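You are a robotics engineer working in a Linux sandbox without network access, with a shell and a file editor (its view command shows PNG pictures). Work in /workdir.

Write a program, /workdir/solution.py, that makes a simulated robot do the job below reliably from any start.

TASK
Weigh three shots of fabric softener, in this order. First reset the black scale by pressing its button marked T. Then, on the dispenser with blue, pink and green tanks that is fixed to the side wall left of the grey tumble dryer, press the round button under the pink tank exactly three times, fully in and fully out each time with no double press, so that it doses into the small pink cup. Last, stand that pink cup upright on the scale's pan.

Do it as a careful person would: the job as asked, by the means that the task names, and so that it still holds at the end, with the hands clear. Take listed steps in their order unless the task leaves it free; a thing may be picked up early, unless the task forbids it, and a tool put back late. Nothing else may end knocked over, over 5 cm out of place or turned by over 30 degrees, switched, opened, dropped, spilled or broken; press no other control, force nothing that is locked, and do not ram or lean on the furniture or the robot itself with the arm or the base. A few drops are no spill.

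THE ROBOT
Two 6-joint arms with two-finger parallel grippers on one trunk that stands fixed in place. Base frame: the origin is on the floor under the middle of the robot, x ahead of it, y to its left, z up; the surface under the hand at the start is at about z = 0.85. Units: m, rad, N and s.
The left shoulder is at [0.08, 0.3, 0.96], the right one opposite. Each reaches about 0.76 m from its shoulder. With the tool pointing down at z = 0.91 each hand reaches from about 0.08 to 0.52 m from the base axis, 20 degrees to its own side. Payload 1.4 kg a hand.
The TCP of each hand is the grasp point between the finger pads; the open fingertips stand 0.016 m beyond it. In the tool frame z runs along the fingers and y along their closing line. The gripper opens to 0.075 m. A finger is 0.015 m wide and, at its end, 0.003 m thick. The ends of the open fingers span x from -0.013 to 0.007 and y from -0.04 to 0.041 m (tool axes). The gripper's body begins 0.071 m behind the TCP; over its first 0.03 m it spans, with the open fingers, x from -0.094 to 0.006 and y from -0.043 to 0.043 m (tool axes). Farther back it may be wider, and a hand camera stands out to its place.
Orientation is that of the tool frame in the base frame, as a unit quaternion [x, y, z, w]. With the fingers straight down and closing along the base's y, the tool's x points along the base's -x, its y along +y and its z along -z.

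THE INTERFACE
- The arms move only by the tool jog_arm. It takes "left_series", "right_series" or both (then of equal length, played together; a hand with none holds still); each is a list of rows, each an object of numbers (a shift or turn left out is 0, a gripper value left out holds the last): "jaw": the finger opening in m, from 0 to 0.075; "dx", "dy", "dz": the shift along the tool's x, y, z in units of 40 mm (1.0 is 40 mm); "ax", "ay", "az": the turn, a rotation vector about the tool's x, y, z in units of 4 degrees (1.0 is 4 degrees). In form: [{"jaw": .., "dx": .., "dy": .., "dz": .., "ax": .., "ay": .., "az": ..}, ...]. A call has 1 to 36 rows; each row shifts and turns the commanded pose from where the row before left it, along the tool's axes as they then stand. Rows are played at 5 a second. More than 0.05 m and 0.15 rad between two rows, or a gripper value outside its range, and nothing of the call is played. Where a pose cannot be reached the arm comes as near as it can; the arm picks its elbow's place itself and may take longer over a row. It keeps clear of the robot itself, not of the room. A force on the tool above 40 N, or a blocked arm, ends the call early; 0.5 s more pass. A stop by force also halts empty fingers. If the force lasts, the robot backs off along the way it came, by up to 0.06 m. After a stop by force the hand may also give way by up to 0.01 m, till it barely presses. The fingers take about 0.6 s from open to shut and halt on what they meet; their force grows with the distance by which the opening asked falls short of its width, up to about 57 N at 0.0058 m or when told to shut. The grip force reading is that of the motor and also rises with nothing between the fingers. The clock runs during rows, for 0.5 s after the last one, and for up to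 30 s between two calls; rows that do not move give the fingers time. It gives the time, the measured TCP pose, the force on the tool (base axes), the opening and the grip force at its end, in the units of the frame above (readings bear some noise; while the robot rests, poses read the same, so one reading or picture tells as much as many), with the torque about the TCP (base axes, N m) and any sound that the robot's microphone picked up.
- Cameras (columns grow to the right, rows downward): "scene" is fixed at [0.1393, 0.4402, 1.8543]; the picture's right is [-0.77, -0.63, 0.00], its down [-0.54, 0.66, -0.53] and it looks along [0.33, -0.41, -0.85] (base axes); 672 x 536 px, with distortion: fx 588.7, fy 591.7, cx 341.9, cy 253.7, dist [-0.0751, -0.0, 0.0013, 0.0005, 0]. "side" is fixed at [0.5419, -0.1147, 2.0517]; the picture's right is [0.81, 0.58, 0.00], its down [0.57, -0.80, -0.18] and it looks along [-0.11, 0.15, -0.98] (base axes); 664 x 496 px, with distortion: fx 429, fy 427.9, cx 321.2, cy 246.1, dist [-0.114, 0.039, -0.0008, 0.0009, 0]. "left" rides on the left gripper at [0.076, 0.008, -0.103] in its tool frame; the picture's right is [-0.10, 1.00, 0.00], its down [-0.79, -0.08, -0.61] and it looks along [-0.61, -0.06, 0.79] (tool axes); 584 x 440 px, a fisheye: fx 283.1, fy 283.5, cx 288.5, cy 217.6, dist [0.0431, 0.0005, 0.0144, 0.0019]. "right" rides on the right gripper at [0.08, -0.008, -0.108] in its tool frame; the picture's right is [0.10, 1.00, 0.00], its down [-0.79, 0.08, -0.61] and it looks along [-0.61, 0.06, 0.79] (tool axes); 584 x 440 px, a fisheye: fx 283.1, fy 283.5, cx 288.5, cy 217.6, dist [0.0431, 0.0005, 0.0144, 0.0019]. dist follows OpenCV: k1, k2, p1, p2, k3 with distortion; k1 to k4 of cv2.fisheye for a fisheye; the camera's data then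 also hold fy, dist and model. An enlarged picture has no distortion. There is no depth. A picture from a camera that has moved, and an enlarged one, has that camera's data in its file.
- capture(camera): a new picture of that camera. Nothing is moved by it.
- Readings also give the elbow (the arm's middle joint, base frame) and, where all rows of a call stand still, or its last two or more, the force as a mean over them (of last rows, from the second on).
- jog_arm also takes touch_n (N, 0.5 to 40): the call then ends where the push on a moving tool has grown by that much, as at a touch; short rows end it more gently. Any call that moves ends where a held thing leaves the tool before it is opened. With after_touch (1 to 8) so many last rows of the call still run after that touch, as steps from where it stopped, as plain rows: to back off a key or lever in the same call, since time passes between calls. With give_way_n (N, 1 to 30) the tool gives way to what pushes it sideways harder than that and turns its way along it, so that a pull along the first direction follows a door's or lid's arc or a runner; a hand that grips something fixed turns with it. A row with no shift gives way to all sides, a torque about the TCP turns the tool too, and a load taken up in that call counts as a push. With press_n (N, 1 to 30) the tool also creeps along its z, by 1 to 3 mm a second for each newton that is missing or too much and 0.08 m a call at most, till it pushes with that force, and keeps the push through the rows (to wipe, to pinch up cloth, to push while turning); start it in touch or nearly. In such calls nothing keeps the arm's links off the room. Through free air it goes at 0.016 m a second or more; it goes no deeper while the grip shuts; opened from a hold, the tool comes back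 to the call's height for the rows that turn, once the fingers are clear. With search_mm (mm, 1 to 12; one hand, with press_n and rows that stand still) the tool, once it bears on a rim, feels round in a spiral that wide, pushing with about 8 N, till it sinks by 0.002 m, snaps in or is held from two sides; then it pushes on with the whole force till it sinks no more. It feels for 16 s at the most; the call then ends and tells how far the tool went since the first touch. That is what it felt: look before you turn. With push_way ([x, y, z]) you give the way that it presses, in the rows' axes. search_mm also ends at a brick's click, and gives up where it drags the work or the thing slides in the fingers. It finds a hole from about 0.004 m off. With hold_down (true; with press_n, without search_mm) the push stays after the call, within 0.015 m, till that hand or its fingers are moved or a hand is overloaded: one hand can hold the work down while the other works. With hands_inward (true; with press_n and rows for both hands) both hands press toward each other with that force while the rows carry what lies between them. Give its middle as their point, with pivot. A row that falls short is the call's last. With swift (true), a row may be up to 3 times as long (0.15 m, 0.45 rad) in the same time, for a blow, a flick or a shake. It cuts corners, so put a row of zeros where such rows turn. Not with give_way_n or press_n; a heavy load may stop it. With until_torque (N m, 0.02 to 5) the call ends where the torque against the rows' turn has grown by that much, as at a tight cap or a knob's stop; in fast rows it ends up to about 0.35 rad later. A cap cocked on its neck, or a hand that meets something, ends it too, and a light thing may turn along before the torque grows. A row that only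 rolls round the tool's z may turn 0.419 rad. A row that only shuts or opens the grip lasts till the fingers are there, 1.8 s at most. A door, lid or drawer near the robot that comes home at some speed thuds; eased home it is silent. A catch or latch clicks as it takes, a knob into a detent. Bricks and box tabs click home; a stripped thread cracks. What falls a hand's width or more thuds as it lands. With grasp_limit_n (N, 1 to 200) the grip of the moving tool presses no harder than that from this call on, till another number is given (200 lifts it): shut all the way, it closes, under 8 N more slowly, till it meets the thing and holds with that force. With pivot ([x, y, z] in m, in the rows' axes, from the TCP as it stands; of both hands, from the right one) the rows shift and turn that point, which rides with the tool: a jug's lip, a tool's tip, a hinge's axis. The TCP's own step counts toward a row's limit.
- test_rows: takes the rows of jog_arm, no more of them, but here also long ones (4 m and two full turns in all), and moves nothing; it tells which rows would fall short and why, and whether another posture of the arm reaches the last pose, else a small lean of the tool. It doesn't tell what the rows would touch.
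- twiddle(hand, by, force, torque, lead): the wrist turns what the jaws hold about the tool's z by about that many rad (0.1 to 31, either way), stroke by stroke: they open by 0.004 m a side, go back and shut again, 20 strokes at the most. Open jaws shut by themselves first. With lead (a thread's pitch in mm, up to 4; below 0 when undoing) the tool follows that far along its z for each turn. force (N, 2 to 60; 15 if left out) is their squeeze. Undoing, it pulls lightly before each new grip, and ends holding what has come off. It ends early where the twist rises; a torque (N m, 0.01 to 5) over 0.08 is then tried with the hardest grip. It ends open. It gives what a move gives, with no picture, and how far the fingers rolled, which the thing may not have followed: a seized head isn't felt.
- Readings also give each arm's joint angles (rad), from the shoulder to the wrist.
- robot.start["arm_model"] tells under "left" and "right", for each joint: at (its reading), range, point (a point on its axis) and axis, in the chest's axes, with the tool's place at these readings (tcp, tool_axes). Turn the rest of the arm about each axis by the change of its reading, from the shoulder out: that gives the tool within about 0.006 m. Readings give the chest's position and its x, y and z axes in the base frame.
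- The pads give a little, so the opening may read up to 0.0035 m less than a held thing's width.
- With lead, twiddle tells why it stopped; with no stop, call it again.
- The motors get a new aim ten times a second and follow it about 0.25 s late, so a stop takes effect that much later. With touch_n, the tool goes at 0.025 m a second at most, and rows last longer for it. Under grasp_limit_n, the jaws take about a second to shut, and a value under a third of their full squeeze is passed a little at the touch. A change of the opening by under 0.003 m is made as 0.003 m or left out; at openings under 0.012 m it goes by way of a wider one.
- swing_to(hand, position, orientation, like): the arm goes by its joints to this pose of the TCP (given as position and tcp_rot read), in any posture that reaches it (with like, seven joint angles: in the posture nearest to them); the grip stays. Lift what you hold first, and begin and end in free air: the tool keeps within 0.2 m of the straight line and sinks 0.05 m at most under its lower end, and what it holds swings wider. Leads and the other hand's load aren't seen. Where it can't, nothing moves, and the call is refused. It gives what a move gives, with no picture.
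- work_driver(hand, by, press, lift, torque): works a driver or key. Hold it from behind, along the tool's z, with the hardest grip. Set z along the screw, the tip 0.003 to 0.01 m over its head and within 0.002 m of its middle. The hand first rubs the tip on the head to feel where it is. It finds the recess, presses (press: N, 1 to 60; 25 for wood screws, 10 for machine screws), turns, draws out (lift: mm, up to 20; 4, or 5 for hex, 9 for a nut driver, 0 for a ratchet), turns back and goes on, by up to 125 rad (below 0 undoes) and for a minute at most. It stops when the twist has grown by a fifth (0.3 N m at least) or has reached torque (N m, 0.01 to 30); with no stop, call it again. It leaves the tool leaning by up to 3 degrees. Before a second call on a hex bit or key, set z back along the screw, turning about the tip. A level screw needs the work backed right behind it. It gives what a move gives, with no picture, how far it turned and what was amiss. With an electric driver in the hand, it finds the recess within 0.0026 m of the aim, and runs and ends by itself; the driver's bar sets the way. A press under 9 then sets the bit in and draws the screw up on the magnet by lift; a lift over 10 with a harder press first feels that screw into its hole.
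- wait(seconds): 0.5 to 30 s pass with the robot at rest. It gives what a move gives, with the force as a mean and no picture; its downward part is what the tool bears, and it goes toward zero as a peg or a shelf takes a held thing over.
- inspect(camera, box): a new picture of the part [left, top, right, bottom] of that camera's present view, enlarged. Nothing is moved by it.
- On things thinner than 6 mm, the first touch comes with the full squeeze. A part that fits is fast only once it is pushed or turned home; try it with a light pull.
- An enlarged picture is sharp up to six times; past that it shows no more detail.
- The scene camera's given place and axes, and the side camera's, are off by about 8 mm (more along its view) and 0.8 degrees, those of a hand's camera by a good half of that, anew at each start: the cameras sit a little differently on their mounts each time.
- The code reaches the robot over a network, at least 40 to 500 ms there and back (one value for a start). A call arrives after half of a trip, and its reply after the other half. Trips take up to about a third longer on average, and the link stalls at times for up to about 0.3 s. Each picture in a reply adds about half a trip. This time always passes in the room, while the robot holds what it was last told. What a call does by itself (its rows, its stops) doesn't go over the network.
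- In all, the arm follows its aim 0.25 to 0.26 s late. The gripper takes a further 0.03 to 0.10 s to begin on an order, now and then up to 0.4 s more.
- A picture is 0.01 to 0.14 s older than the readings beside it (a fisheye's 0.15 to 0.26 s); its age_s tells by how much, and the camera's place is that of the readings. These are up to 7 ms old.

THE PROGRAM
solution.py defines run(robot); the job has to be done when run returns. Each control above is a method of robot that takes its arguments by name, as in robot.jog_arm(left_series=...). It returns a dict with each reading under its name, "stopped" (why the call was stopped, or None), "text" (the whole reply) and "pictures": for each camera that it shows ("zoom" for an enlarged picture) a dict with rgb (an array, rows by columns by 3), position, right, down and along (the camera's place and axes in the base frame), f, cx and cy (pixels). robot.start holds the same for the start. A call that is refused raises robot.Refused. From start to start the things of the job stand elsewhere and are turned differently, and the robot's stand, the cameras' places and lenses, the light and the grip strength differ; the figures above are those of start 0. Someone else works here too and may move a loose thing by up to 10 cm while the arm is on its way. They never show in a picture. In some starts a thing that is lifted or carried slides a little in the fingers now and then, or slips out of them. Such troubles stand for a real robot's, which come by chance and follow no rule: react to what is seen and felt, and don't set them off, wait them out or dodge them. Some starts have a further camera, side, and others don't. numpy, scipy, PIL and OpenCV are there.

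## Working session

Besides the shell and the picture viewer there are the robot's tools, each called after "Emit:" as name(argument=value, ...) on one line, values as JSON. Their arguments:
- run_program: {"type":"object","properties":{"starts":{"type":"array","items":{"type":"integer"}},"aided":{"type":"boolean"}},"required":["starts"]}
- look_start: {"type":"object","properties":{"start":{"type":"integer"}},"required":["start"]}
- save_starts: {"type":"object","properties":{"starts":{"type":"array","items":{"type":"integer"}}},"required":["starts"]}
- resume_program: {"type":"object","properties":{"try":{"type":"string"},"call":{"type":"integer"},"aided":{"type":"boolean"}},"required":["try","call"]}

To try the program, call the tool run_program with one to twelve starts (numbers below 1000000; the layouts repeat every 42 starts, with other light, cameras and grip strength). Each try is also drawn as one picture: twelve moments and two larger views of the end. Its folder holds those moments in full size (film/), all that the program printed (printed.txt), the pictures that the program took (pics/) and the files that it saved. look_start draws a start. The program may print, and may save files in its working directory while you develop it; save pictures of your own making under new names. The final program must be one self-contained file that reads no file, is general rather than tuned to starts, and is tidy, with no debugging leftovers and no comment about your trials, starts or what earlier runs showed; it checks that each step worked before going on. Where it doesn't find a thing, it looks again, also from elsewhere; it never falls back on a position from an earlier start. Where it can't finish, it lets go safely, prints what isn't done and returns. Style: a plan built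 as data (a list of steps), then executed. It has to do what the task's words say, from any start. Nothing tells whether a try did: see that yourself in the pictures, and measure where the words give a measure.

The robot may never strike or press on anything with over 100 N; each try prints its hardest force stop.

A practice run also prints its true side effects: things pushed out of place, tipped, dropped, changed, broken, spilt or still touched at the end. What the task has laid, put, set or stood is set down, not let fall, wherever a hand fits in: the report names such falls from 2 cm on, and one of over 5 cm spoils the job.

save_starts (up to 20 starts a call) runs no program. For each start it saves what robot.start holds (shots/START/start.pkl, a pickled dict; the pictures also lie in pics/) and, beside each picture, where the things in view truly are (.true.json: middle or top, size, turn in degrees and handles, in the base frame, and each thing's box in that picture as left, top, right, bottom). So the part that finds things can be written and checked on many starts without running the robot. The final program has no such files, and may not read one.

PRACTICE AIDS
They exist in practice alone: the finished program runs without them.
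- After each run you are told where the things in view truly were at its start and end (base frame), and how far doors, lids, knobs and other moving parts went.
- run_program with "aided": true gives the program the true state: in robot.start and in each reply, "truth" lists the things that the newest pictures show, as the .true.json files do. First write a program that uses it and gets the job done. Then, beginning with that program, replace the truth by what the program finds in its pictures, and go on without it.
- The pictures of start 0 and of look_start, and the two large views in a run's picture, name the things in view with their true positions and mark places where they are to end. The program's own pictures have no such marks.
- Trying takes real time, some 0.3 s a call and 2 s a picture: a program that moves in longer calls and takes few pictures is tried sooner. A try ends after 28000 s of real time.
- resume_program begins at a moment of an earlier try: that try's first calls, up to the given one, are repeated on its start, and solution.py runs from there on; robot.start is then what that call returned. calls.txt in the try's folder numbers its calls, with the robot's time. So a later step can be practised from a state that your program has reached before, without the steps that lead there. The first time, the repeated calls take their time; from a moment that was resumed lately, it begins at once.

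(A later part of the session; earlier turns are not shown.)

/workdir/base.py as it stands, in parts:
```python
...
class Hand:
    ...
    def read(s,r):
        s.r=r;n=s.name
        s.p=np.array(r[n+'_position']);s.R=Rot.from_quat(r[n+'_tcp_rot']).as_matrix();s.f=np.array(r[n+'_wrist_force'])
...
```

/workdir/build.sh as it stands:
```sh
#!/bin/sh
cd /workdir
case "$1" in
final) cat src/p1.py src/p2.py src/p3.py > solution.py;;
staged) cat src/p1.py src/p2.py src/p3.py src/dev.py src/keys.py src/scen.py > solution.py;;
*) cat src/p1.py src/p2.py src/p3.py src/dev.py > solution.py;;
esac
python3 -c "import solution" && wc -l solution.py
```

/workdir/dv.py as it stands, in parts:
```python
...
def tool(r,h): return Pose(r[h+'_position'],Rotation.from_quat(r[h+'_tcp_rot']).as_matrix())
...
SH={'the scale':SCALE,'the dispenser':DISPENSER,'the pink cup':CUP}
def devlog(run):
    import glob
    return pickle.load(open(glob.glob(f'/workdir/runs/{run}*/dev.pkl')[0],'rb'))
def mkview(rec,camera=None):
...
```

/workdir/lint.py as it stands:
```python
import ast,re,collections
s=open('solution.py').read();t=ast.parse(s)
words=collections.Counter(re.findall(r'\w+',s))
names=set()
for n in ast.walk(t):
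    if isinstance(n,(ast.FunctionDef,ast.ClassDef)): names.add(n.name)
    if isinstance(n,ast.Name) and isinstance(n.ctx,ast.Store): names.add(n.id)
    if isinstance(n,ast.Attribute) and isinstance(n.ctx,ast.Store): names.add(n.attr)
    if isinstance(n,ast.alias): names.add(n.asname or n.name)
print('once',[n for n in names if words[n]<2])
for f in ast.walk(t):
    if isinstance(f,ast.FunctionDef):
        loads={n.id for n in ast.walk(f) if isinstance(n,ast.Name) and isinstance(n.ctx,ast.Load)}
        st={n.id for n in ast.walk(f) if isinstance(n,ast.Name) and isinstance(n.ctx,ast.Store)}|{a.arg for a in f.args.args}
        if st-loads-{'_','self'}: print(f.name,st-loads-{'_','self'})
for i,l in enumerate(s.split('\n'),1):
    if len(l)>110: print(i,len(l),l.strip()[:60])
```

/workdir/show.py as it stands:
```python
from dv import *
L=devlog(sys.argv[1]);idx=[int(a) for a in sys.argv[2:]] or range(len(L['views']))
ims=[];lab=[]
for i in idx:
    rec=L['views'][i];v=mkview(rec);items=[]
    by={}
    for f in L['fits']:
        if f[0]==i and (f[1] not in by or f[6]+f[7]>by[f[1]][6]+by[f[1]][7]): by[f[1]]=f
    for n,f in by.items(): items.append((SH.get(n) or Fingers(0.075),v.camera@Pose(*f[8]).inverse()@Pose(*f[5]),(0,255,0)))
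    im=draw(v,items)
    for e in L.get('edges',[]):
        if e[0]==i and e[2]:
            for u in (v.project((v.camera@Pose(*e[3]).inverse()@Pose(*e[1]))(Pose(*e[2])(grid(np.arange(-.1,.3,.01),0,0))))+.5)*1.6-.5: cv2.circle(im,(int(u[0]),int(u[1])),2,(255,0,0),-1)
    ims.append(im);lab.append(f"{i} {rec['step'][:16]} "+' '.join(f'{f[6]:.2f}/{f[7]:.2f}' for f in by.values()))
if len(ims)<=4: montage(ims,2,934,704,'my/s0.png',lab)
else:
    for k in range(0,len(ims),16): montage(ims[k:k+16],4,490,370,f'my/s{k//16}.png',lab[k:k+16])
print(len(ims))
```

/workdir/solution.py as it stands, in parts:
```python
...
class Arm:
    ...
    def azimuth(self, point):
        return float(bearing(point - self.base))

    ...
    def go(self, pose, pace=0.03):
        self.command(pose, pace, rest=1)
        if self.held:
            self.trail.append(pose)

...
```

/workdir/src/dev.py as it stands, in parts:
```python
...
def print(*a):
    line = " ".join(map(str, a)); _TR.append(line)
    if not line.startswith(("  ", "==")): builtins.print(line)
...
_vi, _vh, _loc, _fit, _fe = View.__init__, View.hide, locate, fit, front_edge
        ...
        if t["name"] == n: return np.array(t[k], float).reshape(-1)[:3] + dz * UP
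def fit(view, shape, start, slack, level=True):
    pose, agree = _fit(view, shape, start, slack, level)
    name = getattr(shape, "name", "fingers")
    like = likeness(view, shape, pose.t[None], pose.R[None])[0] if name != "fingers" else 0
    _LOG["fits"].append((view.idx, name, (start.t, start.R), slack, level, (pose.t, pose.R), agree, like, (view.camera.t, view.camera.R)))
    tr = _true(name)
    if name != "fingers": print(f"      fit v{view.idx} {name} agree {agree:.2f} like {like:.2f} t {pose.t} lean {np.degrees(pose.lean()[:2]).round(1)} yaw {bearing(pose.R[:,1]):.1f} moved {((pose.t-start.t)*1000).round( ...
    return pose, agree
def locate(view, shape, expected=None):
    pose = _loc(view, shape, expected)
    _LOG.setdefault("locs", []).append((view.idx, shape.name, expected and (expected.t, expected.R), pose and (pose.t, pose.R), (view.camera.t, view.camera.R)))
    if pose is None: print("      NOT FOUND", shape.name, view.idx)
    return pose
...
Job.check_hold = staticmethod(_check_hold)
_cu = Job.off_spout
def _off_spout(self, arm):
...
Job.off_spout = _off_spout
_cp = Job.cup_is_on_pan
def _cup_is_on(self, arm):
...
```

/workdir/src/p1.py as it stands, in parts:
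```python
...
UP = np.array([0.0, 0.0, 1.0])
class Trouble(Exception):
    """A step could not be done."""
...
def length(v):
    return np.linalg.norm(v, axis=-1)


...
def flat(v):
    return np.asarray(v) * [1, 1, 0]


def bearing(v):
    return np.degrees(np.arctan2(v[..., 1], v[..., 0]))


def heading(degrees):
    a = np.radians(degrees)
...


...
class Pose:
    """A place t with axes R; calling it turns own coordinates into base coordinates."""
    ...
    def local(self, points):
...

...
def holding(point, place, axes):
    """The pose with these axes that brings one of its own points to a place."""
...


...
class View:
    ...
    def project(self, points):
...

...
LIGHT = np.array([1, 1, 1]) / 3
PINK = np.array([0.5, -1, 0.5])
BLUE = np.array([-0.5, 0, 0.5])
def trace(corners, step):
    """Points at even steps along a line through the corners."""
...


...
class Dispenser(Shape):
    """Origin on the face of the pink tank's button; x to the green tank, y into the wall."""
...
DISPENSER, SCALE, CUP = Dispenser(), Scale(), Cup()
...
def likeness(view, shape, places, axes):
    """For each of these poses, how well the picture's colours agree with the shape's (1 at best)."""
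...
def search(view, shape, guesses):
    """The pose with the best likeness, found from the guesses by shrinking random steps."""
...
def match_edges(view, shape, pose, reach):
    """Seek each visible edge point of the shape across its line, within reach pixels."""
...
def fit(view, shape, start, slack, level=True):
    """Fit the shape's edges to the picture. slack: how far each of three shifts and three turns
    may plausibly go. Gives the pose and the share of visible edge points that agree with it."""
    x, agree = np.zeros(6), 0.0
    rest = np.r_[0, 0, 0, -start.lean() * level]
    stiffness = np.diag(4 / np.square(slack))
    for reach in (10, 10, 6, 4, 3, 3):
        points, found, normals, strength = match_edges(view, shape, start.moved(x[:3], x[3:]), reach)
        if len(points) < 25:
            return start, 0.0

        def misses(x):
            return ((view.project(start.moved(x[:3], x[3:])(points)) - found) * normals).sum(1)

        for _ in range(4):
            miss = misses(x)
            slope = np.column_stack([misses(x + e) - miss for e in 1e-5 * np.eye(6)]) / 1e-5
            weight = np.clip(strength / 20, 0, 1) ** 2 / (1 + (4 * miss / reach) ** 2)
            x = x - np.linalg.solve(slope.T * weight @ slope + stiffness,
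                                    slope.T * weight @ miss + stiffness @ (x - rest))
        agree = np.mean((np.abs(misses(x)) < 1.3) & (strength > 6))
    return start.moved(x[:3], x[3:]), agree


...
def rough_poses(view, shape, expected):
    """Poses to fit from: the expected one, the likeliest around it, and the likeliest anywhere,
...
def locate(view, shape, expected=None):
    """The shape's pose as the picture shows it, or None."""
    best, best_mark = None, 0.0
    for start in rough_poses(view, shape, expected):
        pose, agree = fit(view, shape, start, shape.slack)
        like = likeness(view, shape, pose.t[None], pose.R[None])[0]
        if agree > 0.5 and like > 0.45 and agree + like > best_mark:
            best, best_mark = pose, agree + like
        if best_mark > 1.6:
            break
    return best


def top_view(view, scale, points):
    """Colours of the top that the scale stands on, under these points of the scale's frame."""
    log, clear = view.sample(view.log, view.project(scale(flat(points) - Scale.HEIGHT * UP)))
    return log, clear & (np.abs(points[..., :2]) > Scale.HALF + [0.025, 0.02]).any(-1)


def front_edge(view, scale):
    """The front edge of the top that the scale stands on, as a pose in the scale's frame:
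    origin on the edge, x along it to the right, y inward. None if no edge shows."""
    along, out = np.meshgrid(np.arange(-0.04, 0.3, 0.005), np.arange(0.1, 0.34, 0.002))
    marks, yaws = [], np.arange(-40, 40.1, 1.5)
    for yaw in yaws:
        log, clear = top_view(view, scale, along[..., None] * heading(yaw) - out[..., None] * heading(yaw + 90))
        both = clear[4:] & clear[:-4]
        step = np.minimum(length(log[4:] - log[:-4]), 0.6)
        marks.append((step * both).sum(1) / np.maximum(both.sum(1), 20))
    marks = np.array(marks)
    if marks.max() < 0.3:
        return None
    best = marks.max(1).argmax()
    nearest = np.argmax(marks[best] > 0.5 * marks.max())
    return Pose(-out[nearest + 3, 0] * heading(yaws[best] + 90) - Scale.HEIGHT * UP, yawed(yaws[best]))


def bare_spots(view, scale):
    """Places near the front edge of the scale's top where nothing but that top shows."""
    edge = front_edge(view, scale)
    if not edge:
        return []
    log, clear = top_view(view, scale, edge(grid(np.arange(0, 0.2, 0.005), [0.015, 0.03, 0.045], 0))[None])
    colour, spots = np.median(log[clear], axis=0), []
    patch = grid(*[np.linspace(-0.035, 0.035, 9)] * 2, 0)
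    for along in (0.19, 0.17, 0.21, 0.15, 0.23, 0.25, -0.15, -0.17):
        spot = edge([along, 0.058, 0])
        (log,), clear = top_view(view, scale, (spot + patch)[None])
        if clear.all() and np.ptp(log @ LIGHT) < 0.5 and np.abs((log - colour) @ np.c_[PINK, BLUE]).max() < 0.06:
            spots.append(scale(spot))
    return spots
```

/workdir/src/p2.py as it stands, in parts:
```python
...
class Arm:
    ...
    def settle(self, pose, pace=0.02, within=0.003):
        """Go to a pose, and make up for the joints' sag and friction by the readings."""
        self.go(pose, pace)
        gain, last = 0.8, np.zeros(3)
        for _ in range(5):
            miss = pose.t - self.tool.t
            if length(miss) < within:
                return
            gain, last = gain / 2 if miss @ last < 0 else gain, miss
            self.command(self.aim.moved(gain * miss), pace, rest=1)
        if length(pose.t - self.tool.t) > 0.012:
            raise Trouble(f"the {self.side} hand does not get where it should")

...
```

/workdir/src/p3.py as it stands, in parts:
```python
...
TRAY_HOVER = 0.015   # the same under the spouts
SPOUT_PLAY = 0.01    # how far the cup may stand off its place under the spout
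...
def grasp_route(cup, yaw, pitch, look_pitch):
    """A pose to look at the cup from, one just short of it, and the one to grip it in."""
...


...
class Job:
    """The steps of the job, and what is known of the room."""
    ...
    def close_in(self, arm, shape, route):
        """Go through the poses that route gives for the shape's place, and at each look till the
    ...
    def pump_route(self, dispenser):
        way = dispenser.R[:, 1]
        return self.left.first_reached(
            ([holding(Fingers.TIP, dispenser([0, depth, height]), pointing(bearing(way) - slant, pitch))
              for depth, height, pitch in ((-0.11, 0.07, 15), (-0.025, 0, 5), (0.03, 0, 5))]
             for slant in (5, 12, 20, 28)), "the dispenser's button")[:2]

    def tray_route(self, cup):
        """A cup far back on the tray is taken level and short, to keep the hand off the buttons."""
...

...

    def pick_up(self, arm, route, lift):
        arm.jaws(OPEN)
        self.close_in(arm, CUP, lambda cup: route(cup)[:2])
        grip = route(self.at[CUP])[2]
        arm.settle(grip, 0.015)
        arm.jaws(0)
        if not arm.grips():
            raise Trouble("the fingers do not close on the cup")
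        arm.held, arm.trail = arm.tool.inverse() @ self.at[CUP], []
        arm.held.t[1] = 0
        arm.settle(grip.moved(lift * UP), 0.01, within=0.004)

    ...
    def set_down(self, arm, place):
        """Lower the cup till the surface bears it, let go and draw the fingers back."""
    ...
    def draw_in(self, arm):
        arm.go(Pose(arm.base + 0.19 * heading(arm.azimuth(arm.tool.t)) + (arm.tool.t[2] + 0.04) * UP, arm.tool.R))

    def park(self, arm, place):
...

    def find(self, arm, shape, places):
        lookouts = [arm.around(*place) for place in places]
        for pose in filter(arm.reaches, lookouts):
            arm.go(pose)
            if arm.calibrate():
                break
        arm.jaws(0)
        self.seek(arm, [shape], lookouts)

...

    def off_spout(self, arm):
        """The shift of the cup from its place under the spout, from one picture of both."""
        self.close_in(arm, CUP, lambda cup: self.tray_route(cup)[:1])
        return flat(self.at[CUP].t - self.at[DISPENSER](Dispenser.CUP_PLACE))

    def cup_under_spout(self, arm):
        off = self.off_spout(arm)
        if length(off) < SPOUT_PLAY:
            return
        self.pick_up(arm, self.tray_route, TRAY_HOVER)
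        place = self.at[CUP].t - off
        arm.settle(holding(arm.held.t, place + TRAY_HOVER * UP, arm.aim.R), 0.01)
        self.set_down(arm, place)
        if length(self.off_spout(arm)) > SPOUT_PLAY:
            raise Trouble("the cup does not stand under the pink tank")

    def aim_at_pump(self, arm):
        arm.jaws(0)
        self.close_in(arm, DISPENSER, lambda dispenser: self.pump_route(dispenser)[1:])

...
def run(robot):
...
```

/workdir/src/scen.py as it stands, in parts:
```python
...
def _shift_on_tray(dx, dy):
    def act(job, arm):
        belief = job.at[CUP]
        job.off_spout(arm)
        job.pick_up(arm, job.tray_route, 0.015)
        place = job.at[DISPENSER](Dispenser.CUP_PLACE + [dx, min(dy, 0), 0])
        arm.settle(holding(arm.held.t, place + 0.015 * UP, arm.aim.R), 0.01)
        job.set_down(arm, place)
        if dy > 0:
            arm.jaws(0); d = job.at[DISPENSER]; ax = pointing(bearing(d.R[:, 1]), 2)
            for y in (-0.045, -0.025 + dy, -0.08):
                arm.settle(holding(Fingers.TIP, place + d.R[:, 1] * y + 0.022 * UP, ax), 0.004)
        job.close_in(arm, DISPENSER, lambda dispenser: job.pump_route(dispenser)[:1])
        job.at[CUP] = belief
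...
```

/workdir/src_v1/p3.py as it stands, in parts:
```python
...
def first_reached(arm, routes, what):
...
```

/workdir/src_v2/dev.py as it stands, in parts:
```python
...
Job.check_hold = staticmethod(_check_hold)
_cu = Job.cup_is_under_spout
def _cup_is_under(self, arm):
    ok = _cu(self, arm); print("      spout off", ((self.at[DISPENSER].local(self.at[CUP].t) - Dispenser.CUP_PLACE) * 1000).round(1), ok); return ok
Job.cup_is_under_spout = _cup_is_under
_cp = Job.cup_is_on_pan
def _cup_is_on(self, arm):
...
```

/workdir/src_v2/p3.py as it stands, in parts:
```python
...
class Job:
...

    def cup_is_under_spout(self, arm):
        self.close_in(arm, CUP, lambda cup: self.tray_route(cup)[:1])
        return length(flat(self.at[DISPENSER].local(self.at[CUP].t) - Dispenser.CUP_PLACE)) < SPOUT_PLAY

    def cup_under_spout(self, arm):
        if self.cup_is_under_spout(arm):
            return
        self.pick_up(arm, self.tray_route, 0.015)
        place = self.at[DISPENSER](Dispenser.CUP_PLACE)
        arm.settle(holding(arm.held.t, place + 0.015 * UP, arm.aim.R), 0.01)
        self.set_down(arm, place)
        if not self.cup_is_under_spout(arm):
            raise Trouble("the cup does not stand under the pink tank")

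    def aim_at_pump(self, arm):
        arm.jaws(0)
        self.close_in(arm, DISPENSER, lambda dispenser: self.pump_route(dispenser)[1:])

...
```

```bash
cd /workdir && python3 - <<'E'
p=open('src/p1.py').read()
p=p.replace('''        log, clear = top_view(view, scale, along[..., None] * heading(yaw) - out[..., None] * heading(yaw + 90))
''','''        points = along[..., None] * heading(yaw) - out[..., None] * heading(yaw + 90)
        log, clear = top_view(view, scale, points)
''')
p=p.replace('''        if clear.all() and np.ptp(log @ LIGHT) < 0.5 and np.abs((log - colour) @ np.c_[PINK, BLUE]).max() < 0.06:
''','''        tint = np.abs((log - colour) @ np.c_[PINK, BLUE]).max()
        if clear.all() and np.ptp(log @ LIGHT) < 0.5 and tint < 0.06:
''')
open('src/p1.py','w').write(p)
p=open('src/p3.py').read()
p=p.replace('''        return self.left.first_reached(
            (grasp_route(cup, bearing(way) - slant, pitch, 22) for slant in (5, 12, 20)), "the cup on the tray")
''','''        routes = (grasp_route(cup, bearing(way) - slant, pitch, 22) for slant in (5, 12, 20))
        return self.left.first_reached(routes, "the cup on the tray")
''')
p=p.replace('''        arm.go(Pose(arm.base + 0.19 * heading(arm.azimuth(arm.tool.t)) + (arm.tool.t[2] + 0.04) * UP, arm.tool.R))
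''','''        near = arm.base + 0.19 * heading(arm.azimuth(arm.tool.t))
        arm.go(Pose(near + (arm.tool.t[2] + 0.04) * UP, arm.tool.R))
''')
p=p.replace('''    def find(self, arm, shape, places):
''','''    def find(self, arm, shape, places):
        """Calibrate the hand's camera and look for the shape from these places."""
''')
p=p.replace('''    def cup_under_spout(self, arm):
''','''    def cup_under_spout(self, arm):
        """See that the cup stands under the pink tank's spout, and stand it there if not."""
''')
p=p.replace('''    def pick_up(self, arm, route, lift):
''','''    def pick_up(self, arm, route, lift):
        """Grip the cup by way of the route and lift it."""
''')
open('src/p3.py','w').write(p)
E
./build.sh final && python3 lint.py; grep -n -i -E "start[0-9 ]|trial|debug|truth|open\(|pickle" solution.py | grep -v -E "start ?[,.)=\[]|start\b" ; ./build.sh staged
```

```text
1077 solution.py
once ['__matmul__', '__call__', 'run']
edges {'eye'}
1228 solution.py
```

Emit:
run_program(starts=[25,24], aided=true)

```text
start 25: the program ran to its end; ended at 291 s after 238 calls; force stops 0; side effects: none; picture: runs/014_start25/film.png
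truly, at the start (base frame, m): powder scale tare button middle [0.544, -0.226, 0.869], slid to -0.0 (shut 0.0, open 0.002); softener dispenser button middle [0.558, 0.303, 1.172], slid to -0.0 (shut 0.0, open 0.005); softener cup middle [0.571, 0.317, 1.03], turned -135.0 degrees; powder scale pan top [0.656, -0.26, 0.868], turned -135.0 degrees; tumble dryer program dial middle [0.403, -0.255, 0.776], turned to 0.0 degrees (shut 0.0, open 315.0); tumble dryer power button middle [0.3, -0.37, 0.76], slid to -0.0 (shut 0.0, open 0.002); tumble dryer water tank middle [0.592, -0.184, 0.768], slid to 0.0 (shut 0.0, open 0.2); powder scale middle [0.643, -0.247, 0.859], turned -135.0 degrees; tumble dryer start button middle [0.225, -0.445, 0.76], slid to -0.0 (shut 0.0, open 0.002); powder cup middle [0.665, -0.467, 0.88], turned -135.0 degrees; dehumidifier button middle [0.233, 0.403, 0.563], slid to -0.0 (shut 0.0, open 0.003); detergent dispenser button middle [0.498, 0.363, 1.172], slid to -0.0 (shut 0.0, open 0.005); dehumidifier plug middle [0.331, 0.642, 0.7], turned -45.0 degrees; soap dispenser button middle [0.618, 0.243, 1.172], slid to -0.0 (shut 0.0, open 0.005); hand vacuum middle [0.722, -0.579, 0.926], turned -135.0 degrees; washing machine soap drawer middle [0.164, -0.652, 0.77], slid to 0.0 (shut 0.0, open 0.2)
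truly, at the end (base frame, m): powder scale tare button middle [0.544, -0.226, 0.869], slid to -0.0 (shut 0.0, open 0.002); softener dispenser button middle [0.558, 0.303, 1.172], slid to -0.0 (shut 0.0, open 0.005); softener cup middle [0.658, -0.258, 0.898], turned 133.0 degrees; powder scale pan top [0.656, -0.26, 0.868], turned -135.0 degrees; detergent dispenser button middle [0.498, 0.363, 1.172], slid to -0.0 (shut 0.0, open 0.005); soap dispenser button middle [0.618, 0.243, 1.172], slid to -0.0 (shut 0.0, open 0.005); tumble dryer program dial middle [0.403, -0.255, 0.776], turned to 0.0 degrees (shut 0.0, open 315.0); tumble dryer power button middle [0.3, -0.37, 0.76], slid to -0.0 (shut 0.0, open 0.002); powder scale middle [0.643, -0.247, 0.859], turned -135.0 degrees; tumble dryer start button middle [0.225, -0.445, 0.76], slid to -0.0 (shut 0.0, open 0.002); powder cup middle [0.665, -0.467, 0.88], turned -135.0 degrees; tumble dryer water tank middle [0.592, -0.184, 0.768], slid to 0.0 (shut 0.0, open 0.2)
truly, parts that move: powder scale tare button slides from 0 (shut) to 2 (open) mm: -0 at the start, -0 to 2 on the way, -0 at the end; softener dispenser button slides from 0 (shut) to 5 (open) mm: -0 at the start, -0 to 5 on the way, -0 at the end; tumble dryer program dial turns from 0 (shut) to 315 (open) degrees: 0 at the start, 0 to 0 on the way, 0 at the end; tumble dryer power button slides from 0 (shut) to 2 (open) mm: -0 at the start, -0 to -0 on the way, -0 at the end; tumble dryer water tank slides from 0 (shut) to 200 (open) mm: 0 at the start, 0 to 0 on the way, 0 at the end; tumble dryer start button slides from 0 (shut) to 2 (open) mm: -0 at the start, -0 to -0 on the way, -0 at the end; dehumidifier button slides from 0 (shut) to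 3 (open) mm: -0 at the start, -0 to -0 on the way, -0 at the end; detergent dispenser button slides from 0 (shut) to 5 (open) mm: -0 at the start, -0 to -0 on the way, -0 at the end
staged 25
!! trouble: stand the cup on the dryer the cup does not stand under the pink tank
Done: the scale is reset, three shots are dosed and the cup stands on the pan.

start 24: the program ran to its end; ended at 274 s after 205 calls; force stops 0; side effects: none; picture: runs/014_start24/film.png
truly, at the start (base frame, m): powder scale tare button middle [0.544, -0.226, 0.869], slid to -0.0 (shut 0.0, open 0.002); softener dispenser button middle [0.558, 0.303, 1.172], slid to -0.0 (shut 0.0, open 0.005); softener cup middle [0.571, 0.317, 1.03], turned -135.0 degrees; powder scale pan top [0.656, -0.26, 0.868], turned -135.0 degrees; tumble dryer program dial middle [0.403, -0.255, 0.776], turned to 0.0 degrees (shut 0.0, open 315.0); tumble dryer power button middle [0.3, -0.37, 0.76], slid to -0.0 (shut 0.0, open 0.002); powder scale middle [0.643, -0.247, 0.859], turned -135.0 degrees; tumble dryer water tank middle [0.592, -0.184, 0.768], slid to 0.0 (shut 0.0, open 0.2); tumble dryer start button middle [0.225, -0.445, 0.76], slid to -0.0 (shut 0.0, open 0.002); powder cup middle [0.665, -0.467, 0.88], turned -135.0 degrees; dehumidifier button middle [0.233, 0.403, 0.563], slid to -0.0 (shut 0.0, open 0.003); detergent dispenser button middle [0.498, 0.363, 1.172], slid to -0.0 (shut 0.0, open 0.005); dehumidifier plug middle [0.331, 0.642, 0.7], turned -45.0 degrees; hand vacuum middle [0.722, -0.579, 0.926], turned -135.0 degrees; soap dispenser button middle [0.618, 0.243, 1.172], slid to -0.0 (shut 0.0, open 0.005); washing machine soap drawer middle [0.164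, -0.652, 0.77], slid to 0.0 (shut 0.0, open 0.2)
truly, at the end (base frame, m): powder scale tare button middle [0.544, -0.226, 0.869], slid to -0.0 (shut 0.0, open 0.002); softener dispenser button middle [0.558, 0.303, 1.172], slid to -0.0 (shut 0.0, open 0.005); softener cup middle [0.659, -0.258, 0.898], turned 133.0 degrees; powder scale pan top [0.656, -0.26, 0.868], turned -135.0 degrees; detergent dispenser button middle [0.498, 0.363, 1.172], slid to -0.0 (shut 0.0, open 0.005); soap dispenser button middle [0.618, 0.243, 1.172], slid to -0.0 (shut 0.0, open 0.005); tumble dryer program dial middle [0.403, -0.255, 0.776], turned to 0.0 degrees (shut 0.0, open 315.0); tumble dryer power button middle [0.3, -0.37, 0.76], slid to -0.0 (shut 0.0, open 0.002); powder scale middle [0.643, -0.247, 0.859], turned -135.0 degrees; tumble dryer start button middle [0.225, -0.445, 0.76], slid to -0.0 (shut 0.0, open 0.002); powder cup middle [0.665, -0.467, 0.88], turned -135.0 degrees; tumble dryer water tank middle [0.592, -0.184, 0.768], slid to 0.0 (shut 0.0, open 0.2)
truly, parts that move: powder scale tare button slides from 0 (shut) to 2 (open) mm: -0 at the start, -0 to 2 on the way, -0 at the end; softener dispenser button slides from 0 (shut) to 5 (open) mm: -0 at the start, -0 to 5 on the way, -0 at the end; tumble dryer program dial turns from 0 (shut) to 315 (open) degrees: 0 at the start, 0 to 0 on the way, 0 at the end; tumble dryer power button slides from 0 (shut) to 2 (open) mm: -0 at the start, -0 to -0 on the way, -0 at the end; tumble dryer water tank slides from 0 (shut) to 200 (open) mm: 0 at the start, 0 to 0 on the way, 0 at the end; tumble dryer start button slides from 0 (shut) to 2 (open) mm: -0 at the start, -0 to -0 on the way, -0 at the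 end; dehumidifier button slides from 0 (shut) to 3 (open) mm: -0 at the start, -0 to -0 on the way, -0 at the end; detergent dispenser button slides from 0 (shut) to 5 (open) mm: -0 at the start, -0 to -0 on the way, -0 at the end
staged 24
Done: the scale is reset, three shots are dosed and the cup stands on the pan.
```

```bash
cd /workdir && ./build.sh final && grep "spout off" runs/014_start24/trace.txt | tr -s ' ' | tr '\n' ';'; echo; sed -n '/== stand the cup on the dryer/,/!! trouble/p' runs/014_start25/trace.txt | sed 's/ rot \[[^]]*\]//; s/ el .*//' | cut -c1-135 | head -48
```

```text
1077 solution.py
 spout off [-0.4 0.6 0.9] True; spout off [-67.4 31.2 0.8] False; spout off [1.1 1.3 0.9] True; spout off [1.1 1.9 1. ] True; spout off [1. 2. 0.8] True; spout off [1.2 0.5 1. ] True;
== stand the cup on the dryer
  108 t135.4 l n9 p [0.4886 0.2501 1.1282] lag [ 2.  -0.9 -2.7] f [-0.6, 0.1, 1.0] gap 0.0745
      fit v18 the dispenser agree 0.74 like 0.30 t [0.551  0.2999 1.1839] lean [0.1 0.4] yaw 45.2 moved [ 2. -3.  0.] err [-5. -2. 12.]
      fit v18 the pink cup agree 0.00 like 0.15 t [0.5665 0.3137 1.013 ] lean [0. 0.] yaw 90.0 moved [0. 0. 0.] err [ 68. -48.  13.]
      fit v18 the pink cup agree 0.88 like 0.98 t [0.4943 0.361  1.0131] lean [ 0.2 -1. ] yaw 88.0 moved [-2. -5.  0.] err [-5. -1. 13.
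  110 t137.7 l n6 p [0.4179 0.2967 1.1249] lag [-0.1 -0.1  0.6] f [2.3, -1.8, 0.4] gap 0.0745
      fit v19 the dispenser agree 0.74 like 0.43 t [0.5504 0.2994 1.1856] lean [0.4 0.1] yaw 44.8 moved [-0. -1.  1.] err [-6. -3. 14.]
      fit v19 the pink cup agree 0.58 like 0.91 t [0.4797 0.3463 1.0158] lean [ 0.2 -0.7] yaw 90.0 moved [-14. -15.   3.] err [-19. -16
      fit v19 the pink cup agree 0.58 like 0.91 t [0.4799 0.3465 1.0157] lean [ 0.2 -0.7] yaw 90.4 moved [-17. -17.   3.] err [-19. -16
      spout off [-82.9 -39.5   1.9] False
  112 t139.3 l n3 p [0.4045 0.2833 1.1255] lag [-1.4 -0.6  2.7] f [0.7, 0.9, 0.5] gap 0.0745
      fit v20 the dispenser agree 0.76 like 0.44 t [0.5507 0.2975 1.1853] lean [-0.3  0.1] yaw 44.6 moved [ 0. -2. -1.] err [-5. -4. 13
      fit v20 the pink cup agree 0.59 like 0.90 t [0.4791 0.343  1.0156] lean [-0.1 -0.6] yaw 90.0 moved [-0. -3. -0.] err [-20. -19.  
      fit v20 the pink cup agree 0.59 like 0.92 t [0.4808 0.3447 1.0153] lean [ 0.2 -0.8] yaw 91.0 moved [-16. -16.  -0.] err [-18. -17
  114 t141.8 l n8 p [0.4294 0.3023 1.0676] lag [ 1.1  1.1 -3.5] f [0.8, -1.6, 2.2] gap 0.0745
  115 t142.9 l n2 p [0.43   0.3045 1.0654] lag [ 1.4 -0.1 -4.1] f [-1.3, -0.2, 1.7] gap 0.0745
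      fit v21 the pink cup agree 1.00 like 0.96 t [0.487  0.3625 1.0137] lean [ 0.1 -0.3] yaw 90.0 moved [ 7. 18. -2.] err [-12.   1.  
  117 t144.4 l n3 p [0.4358 0.322  1.0656] lag [ 1.2 -0.7 -3.1] f [-0.2, -0.3, 1.5] gap 0.0745
  118 t145.5 l n2 p [0.4362 0.3218 1.064 ] lag [ 1.8 -1.  -4. ] f [-0.5, -0.9, 1.7] gap 0.0745
      fit v22 the pink cup agree 0.97 like 0.95 t [0.4872 0.3625 1.0144] lean [ 0.3 -0.4] yaw 90.0 moved [0. 0. 1.] err [-12.   1.  14.
  120 t147.6 l n6 p [0.483  0.3628 1.053 ] lag [ 4.  -0.4  3.4] f [-4.1, -0.6, -0.6] gap 0.0745
  121 t148.7 l n2 p [0.4881 0.3625 1.0594] lag [ 2.1 -0.5 -0.3] f [-2.0, -0.3, -1.6] gap 0.0745
  122 t149.7 l n2 p [0.4881 0.3622 1.0592] lag [ 1.6 -0.2 -1.3] f [-3.1, -0.3, 0.2] gap 0.0745
  123 t150.8 l n2 p [0.488  0.3624 1.0592] lag [ 1.3 -0.3 -2.4] f [-0.9, -0.4, 0.9] gap 0.0745
  124 t152.8 l n1 p [0.4881 0.362  1.0579] lag [ 1.2  0.1 -1.1] f [-0.7, 0.1, 0.2] gap 0.0568
  125 t154.2 l n3 p [0.4864 0.3627 1.0623] lag [ 0.6 -0.3  9.1] f [2.7, -0.9, -2.9] gap 0.0568
  126 t155.2 l n2 p [0.4868 0.3626 1.0694] lag [ 0.7 -0.5  9.3] f [0.5, -0.2, -1.4] gap 0.0568
  127 t158.0 l n11 p [0.5637 0.3392 1.0713] lag [10.2 -7.4  1.6] f [-10.7, -0.1, -2.4] gap 0.0568
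  128 t159.3 l n3 p [0.5699 0.335  1.0708] lag [12.2 -9.1  3.4] f [-10.9, -0.7, -2.9] gap 0.0568
  129 t160.3 l n2 p [0.5721 0.3327 1.0704] lag [13.3 -9.4  5.5] f [-11.9, -0.6, -4.0] gap 0.0568
  130 t161.3 l n2 p [0.573  0.3309 1.07  ] lag [13.9 -8.3  7.9] f [-11.2, -0.4, -3.7] gap 0.0568
  131 t162.4 l n2 p [0.573  0.3312 1.0695] lag [14.6 -7.9 10.7] f [-13.4, -1.3, -4.1] gap 0.0568
  132 t163.4 l n2 p [0.5727 0.3314 1.0691] lag [15.7 -7.7 13.8] f [-14.5, -2.2, -4.7] gap 0.0568
  133 t164.2 l n1 p [0.573  0.3314 1.0688] lag [16.8 -7.5 10.1] f [-15.3, -2.1, -3.6] gap 0.0568
  134 t165.1 l n1 p [0.5733 0.3317 1.0689] lag [17.7 -7.6  6. ] f [-11.7, -3.3, -0.8] gap 0.0568
  135 t165.9 l n1 p [0.5751 0.3317 1.0698] lag [16.9 -7.6  1.1] f [-14.1, -2.0, -1.7] gap 0.0568
  136 t166.7 l n1 p [0.5766 0.3314 1.0702] lag [15.1 -7.3 -3.3] f [-9.2, -3.5, 2.5] gap 0.0568
  137 t167.6 l n1 p [0.5781 0.3306 1.0714] lag [12.2 -6.2 -8.5] f [-7.3, -3.1, 3.4] gap 0.0568
  138 t168.5 l n1 p [0.5804 0.3266 1.0702] lag [  7.4  -1.5 -11.3] f [-2.1, -4.1, 2.1] gap 0.0568
  139 t169.3 l n1 p [0.5822 0.324  1.0623] lag [ 1.7  3.7 -7.4] f [2.8, -5.3, 1.6] gap 0.0568
  140 t170.2 l n1 p [0.5821 0.3233 1.0598] lag [ 1.8  4.4 -8.9] f [-0.3, -3.0, 2.3] gap 0.0568
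  141 t171.0 l n1 p [0.583  0.3233 1.0592] lag [  0.9   4.4 -12.3] f [-0.6, -1.5, 4.2] gap 0.0568
  142 t171.8 l n1 p [0.5835 0.3233 1.0565] lag [  0.4   4.4 -13.6] f [0.0, -2.1, 3.7] gap 0.0568
  143 t172.7 l n1 p [0.5845 0.3233 1.0563] lag [ -0.6   4.4 -17.4] f [-0.8, -2.3, 4.2] gap 0.0568
  144 t173.6 l n1 p [0.5849 0.3232 1.0563] lag [ -1.    4.5 -21.4] f [1.9, -3.2, 5.0] gap 0.0568
  145 t174.4 l n1 p [0.5849 0.3232 1.0567] lag [ -1.    4.5 -15.8] f [-1.8, -2.1, 1.2] gap 0.0568
  146 t175.4 l n1 p [0.5835 0.327  1.0495] lag [ 0.4  0.7 -8.6] f [-1.5, -0.4, 0.8] gap 0.0747
  147 t177.5 l n7 p [0.5256 0.2783 1.0577] lag [-3.  -1.3  1.6] f [3.8, -0.7, -1.3] gap 0.0747
```

```bash
cd /workdir && python3 show.py 014_start25 18 19 && python3 -c "
import cv2;a=cv2.imread('my/s0.png');cv2.imwrite('my/s0.png',cv2.resize(a,None,fx=.7,fy=.7,interpolation=cv2.INTER_AREA))"; grep -E "^  12[6-9] |^  13[29] " runs/014_start25/trace.txt | sed 's/.*rot/rot/' | cut -c1-60; cat > t_lag.py <<'E'
import glob,re,numpy as np,collections
R=collections.defaultdict(list)
for f in sorted(glob.glob('runs/01[0-2]_start*/trace.txt')):
    step=''
    for l in open(f):
        if l.startswith('=='): step=re.sub(r' for shot \d','',l[3:].strip())
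        m=re.search(r'lag \[([^]]*)\] rot \[([^]]*)\]',l)
        if m:
            lag=np.array(m.group(1).split(),float);rot=np.array(m.group(2).split(),float)
            R[step].append((np.hypot(*lag[:2]),abs(lag[2]),np.linalg.norm(rot)))
for k,v in R.items(): print(k.ljust(40),np.max(v,0).round(1),np.percentile(v,98,axis=0).round(1))
E
python3 t_lag.py
```

```text
2
rot [-0.2 -0.8 -0.9] f [0.5, -0.2, -1.4] gap 0.0568 el 2.248
rot [ 2.5 -0.2  0. ] f [-10.7, -0.1, -2.4] gap 0.0568 el 1.9
rot [ 3.6 -0.2  0.4] f [-10.9, -0.7, -2.9] gap 0.0568 el 1.8
rot [ 3.8 -0.4  0.1] f [-11.9, -0.6, -4.0] gap 0.0568 el 1.8
rot [ 4.1 -1.4 -1.1] f [-14.5, -2.2, -4.7] gap 0.0568 el 1.8
rot [0.1 0.8 0.7] f [2.8, -5.3, 1.6] gap 0.0568 el 1.888  
draw the right hand in                   [5.1 1.9 0.5] [4.8 1.9 0.4]
find the scale                           [5.1 8.3 1.7] [3.7 6.5 1.5]
reset the scale                          [ 4.9 24.8  1.6] [ 3.3 22.3  1.3]
draw the left hand in                    [4.9 2.  0.5] [4.7 1.8 0.5]
find the dispenser                       [2.9 4.9 1.4] [2.9 4.5 1.2]
face the dispenser                       [4.  2.1 0.8] [4.  2.1 0.8]
have the cup under the pink tank         [6.1 7.5 0.8] [5.4 7.1 0.8]
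aim at the button                        [5.1 6.9 0.9] [4.2 5.4 0.8]
press the button                         [20.7  8.7  2.7] [17.8  7.1  2.3]
choose a spot on the dryer               [6.3 3.2 0.8] [6.  2.9 0.7]
make way for the left hand               [5.2 5.9 1. ] [5.2 5.5 1. ]
stand the cup on the dryer               [ 6.3 17.4  1.7] [ 5.1 14.6  1.6]
take the left hand clear                 [4.1 6.1 0.7] [3.9 5.9 0.7]
stand the cup on the pan                 [ 6.3 17.8  2.4] [ 5.8 14.8  1.8]
take the right hand clear                [6.8 5.5 0.9] [5.9 4.7 0.8]
```

View /workdir/my/s0.png

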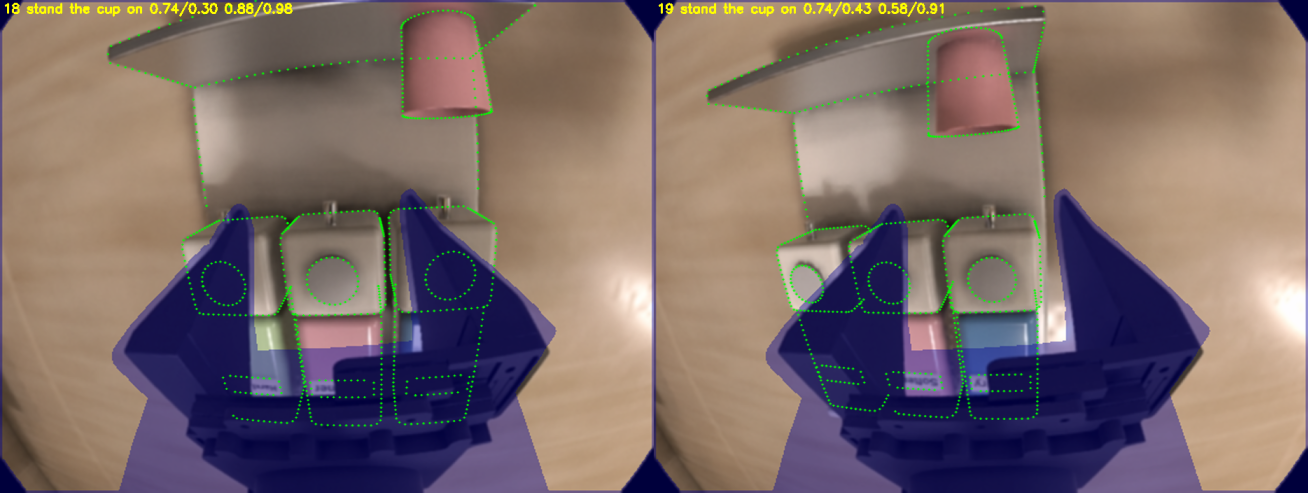

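```bash
cd /workdir && cat > t_bad.py <<'E'
from dv import *
L=devlog('014_start25')
idx,name,exp,pose,cam=[l for l in L['locs'] if l[0]==19][0]
v=mkview(L['views'][idx],cam);st=Pose(*exp)
ims=[]
for reach,p in ((10,st),(4,st),(3,Pose(*pose))):
    pts,found,n,s=match_edges(v,CUP,p,reach)
    z=4;im=cv2.resize(np.clip(v.rgb*1.3,0,255).astype(np.uint8),None,fx=z,fy=z,interpolation=cv2.INTER_CUBIC)
    for a,b,k in zip(v.project(p(pts)),found,s):
        a,b=((np.array([a,b])+.5)*z).astype(int);cv2.line(im,tuple(a.tolist()),tuple(b.tolist()),(0,255,0),1);cv2.circle(im,tuple(b.tolist()),int(1+k/10),(255,255,0),-1)
    ims.append(im[0:560,900:1400]);print(reach,np.percentile(s,[10,50,90]).round(1))
cv2.imwrite('my/s0.png',np.hstack(ims)[...,::-1])
E
python3 t_bad.py
```

```text
10 [10.8 16.9 22.7]
4 [ 7.7 14.6 21.8]
3 [ 0.9 15.8 22.5]
```

View /workdir/my/s0.png

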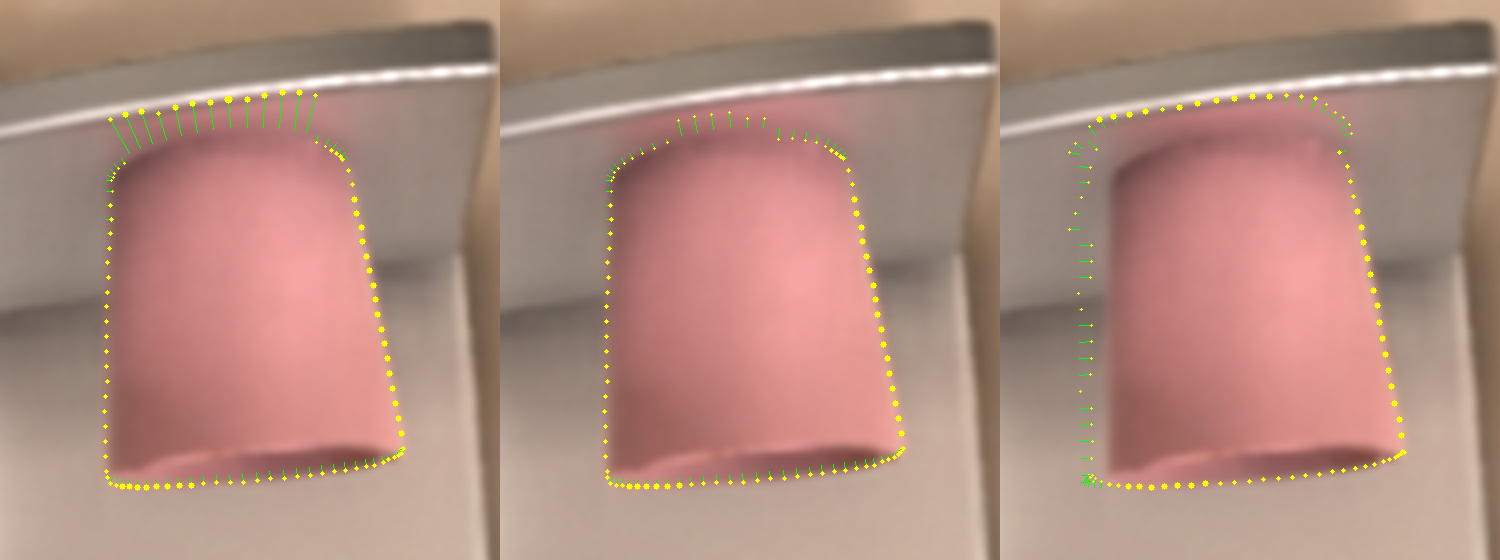

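```bash
cd /workdir && python3 - <<'E'
p=open('src/p1.py').read()
p=p.replace('''def fit(view, shape, start, slack, level=True):
    """Fit the shape's edges to the picture. slack: how far each of three shifts and three turns
    may plausibly go. Gives the pose and the share of visible edge points that agree with it."""''','''def fit(view, shape, start, slack, level=True, widest=10):
    """Fit the shape's edges to those within widest pixels in the picture. slack: how far each of
    three shifts and three turns may plausibly go. Gives the pose and the share of visible edge
    points that agree with it."""''')
p=p.replace("    for reach in (10, 10, 6, 4, 3, 3):\n","    for reach in np.minimum(widest, [10, 10, 6, 4, 3, 3]):\n")
old=p[p.index("    for start in rough_poses(view, shape, expected):"):p.index("def top_view")]
new='''    for start in rough_poses(view, shape, expected):
        for widest in (10, 4):
            pose, agree = fit(view, shape, start, shape.slack, widest=widest)
            like = likeness(view, shape, pose.t[None], pose.R[None])[0]
            if agree > 0.5 and like > 0.45 and agree + like > best_mark:
                best, best_mark = pose, agree + like
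        if best_mark > 1.6:
            break
    return best


'''
p=p.replace(old,new)
open('src/p1.py','w').write(p)

p=open('src/p2.py').read()
p=p.replace('''        for _ in range(5):
            miss = pose.t - self.tool.t
''','''        for _ in range(5):
            if length(flat(self.aim.t - self.tool.t)) > 0.012:
                raise Trouble(f"something holds the {self.side} hand back")
            miss = pose.t - self.tool.t
''')
open('src/p2.py','w').write(p)

p=open('src/p3.py').read()
old=p[p.index("    def off_spout"):p.index("    def aim_at_pump")]
new='''    def cup_is_under_spout(self, arm):
        self.close_in(arm, CUP, lambda cup: self.tray_route(cup)[:1])
        return length(flat(self.at[CUP].t - self.at[DISPENSER](Dispenser.CUP_PLACE))) < SPOUT_PLAY

    def cup_under_spout(self, arm):
        """See that the cup stands under the pink tank's spout. If not, stand it there, a little
        short, to keep the hand off the buttons."""
        if self.cup_is_under_spout(arm):
            return
        self.pick_up(arm, self.tray_route, TRAY_HOVER)
        place = self.at[DISPENSER](Dispenser.CUP_PLACE - [0, 0.005, 0])
        arm.settle(holding(arm.held.t, place + TRAY_HOVER * UP, arm.aim.R), 0.01)
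        self.set_down(arm, place)
        if not self.cup_is_under_spout(arm):
            raise Trouble("the cup does not stand under the pink tank")

'''
p=p.replace(old,new)
open('src/p3.py','w').write(p)

d=open('src/dev.py').read()
old=d[d.index("_cu = Job.off_spout"):d.index("_cp = Job")]
d=d.replace(old,'''_cu = Job.cup_is_under_spout
def _cup_is_under(self, arm):
    ok = _cu(self, arm); print("      spout off", ((self.at[DISPENSER].local(self.at[CUP].t) - Dispenser.CUP_PLACE) * 1000).round(1), ok); return ok
Job.cup_is_under_spout = _cup_is_under
''')
d=d.replace("def fit(view, shape, start, slack, level=True):\n    pose, agree = _fit(view, shape, start, slack, level)","def fit(view, shape, start, slack, level=True, widest=10):\n    pose, agree = _fit(view, shape, start, slack, level, widest)")
open('src/dev.py','w').write(d)
s=open('src/scen.py').read().replace("job.off_spout(arm)","job.cup_is_under_spout(arm)")
open('src/scen.py','w').write(s)
E
cat > t_redo.py <<'E'
from dv import *
import glob
from multiprocessing import Pool
def job(run):
    L=devlog(run[5:]);out=[]
    for idx,name,exp,pose,cam in L['locs']:
        v=mkview(L['views'][idx],cam);p=locate(v,SH[name],exp and Pose(*exp))
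        d=None if (p is None or pose is None) else length(p.t-pose[0])*1000
        out.append((run[5:],idx,name,d,p is None,pose is None))
    return out
if __name__=='__main__':
    with Pool() as P: R=sum(P.map(job,sorted(glob.glob('runs/01[0-4]_start*'))),[])
    print(len(R),'changed:');[print(r) for r in R if r[3] is None or r[3]>2.5]
    for n in SH: print(n,np.percentile([r[3] for r in R if r[2]==n and r[3] is not None],[50,90,99]).round(2))
E
./build.sh final && python3 lint.py && time OMP_NUM_THREADS=1 python3 t_redo.py
```

```text
1080 solution.py
once ['__matmul__', 'run', '__call__']
edges {'eye'}
676 changed:
('011_start7', 5, 'the dispenser', None, False, True)
('013_start25', 19, 'the pink cup', np.float64(19.770775192041924), False, False)
('013_start25', 20, 'the pink cup', np.float64(20.57980811610308), False, False)
('014_start25', 19, 'the pink cup', np.float64(20.090204691011863), False, False)
('014_start25', 20, 'the pink cup', np.float64(19.854319760938512), False, False)
the scale [0.   0.01 0.08]
the dispenser [0.   0.01 0.62]
the pink cup [ 0.    0.06 16.04]
real	0m59.443s
user	1m36.524s
sys	0m4.148s
```

```bash
cd /workdir && ./build.sh staged
```

```text
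1231 solution.py
```

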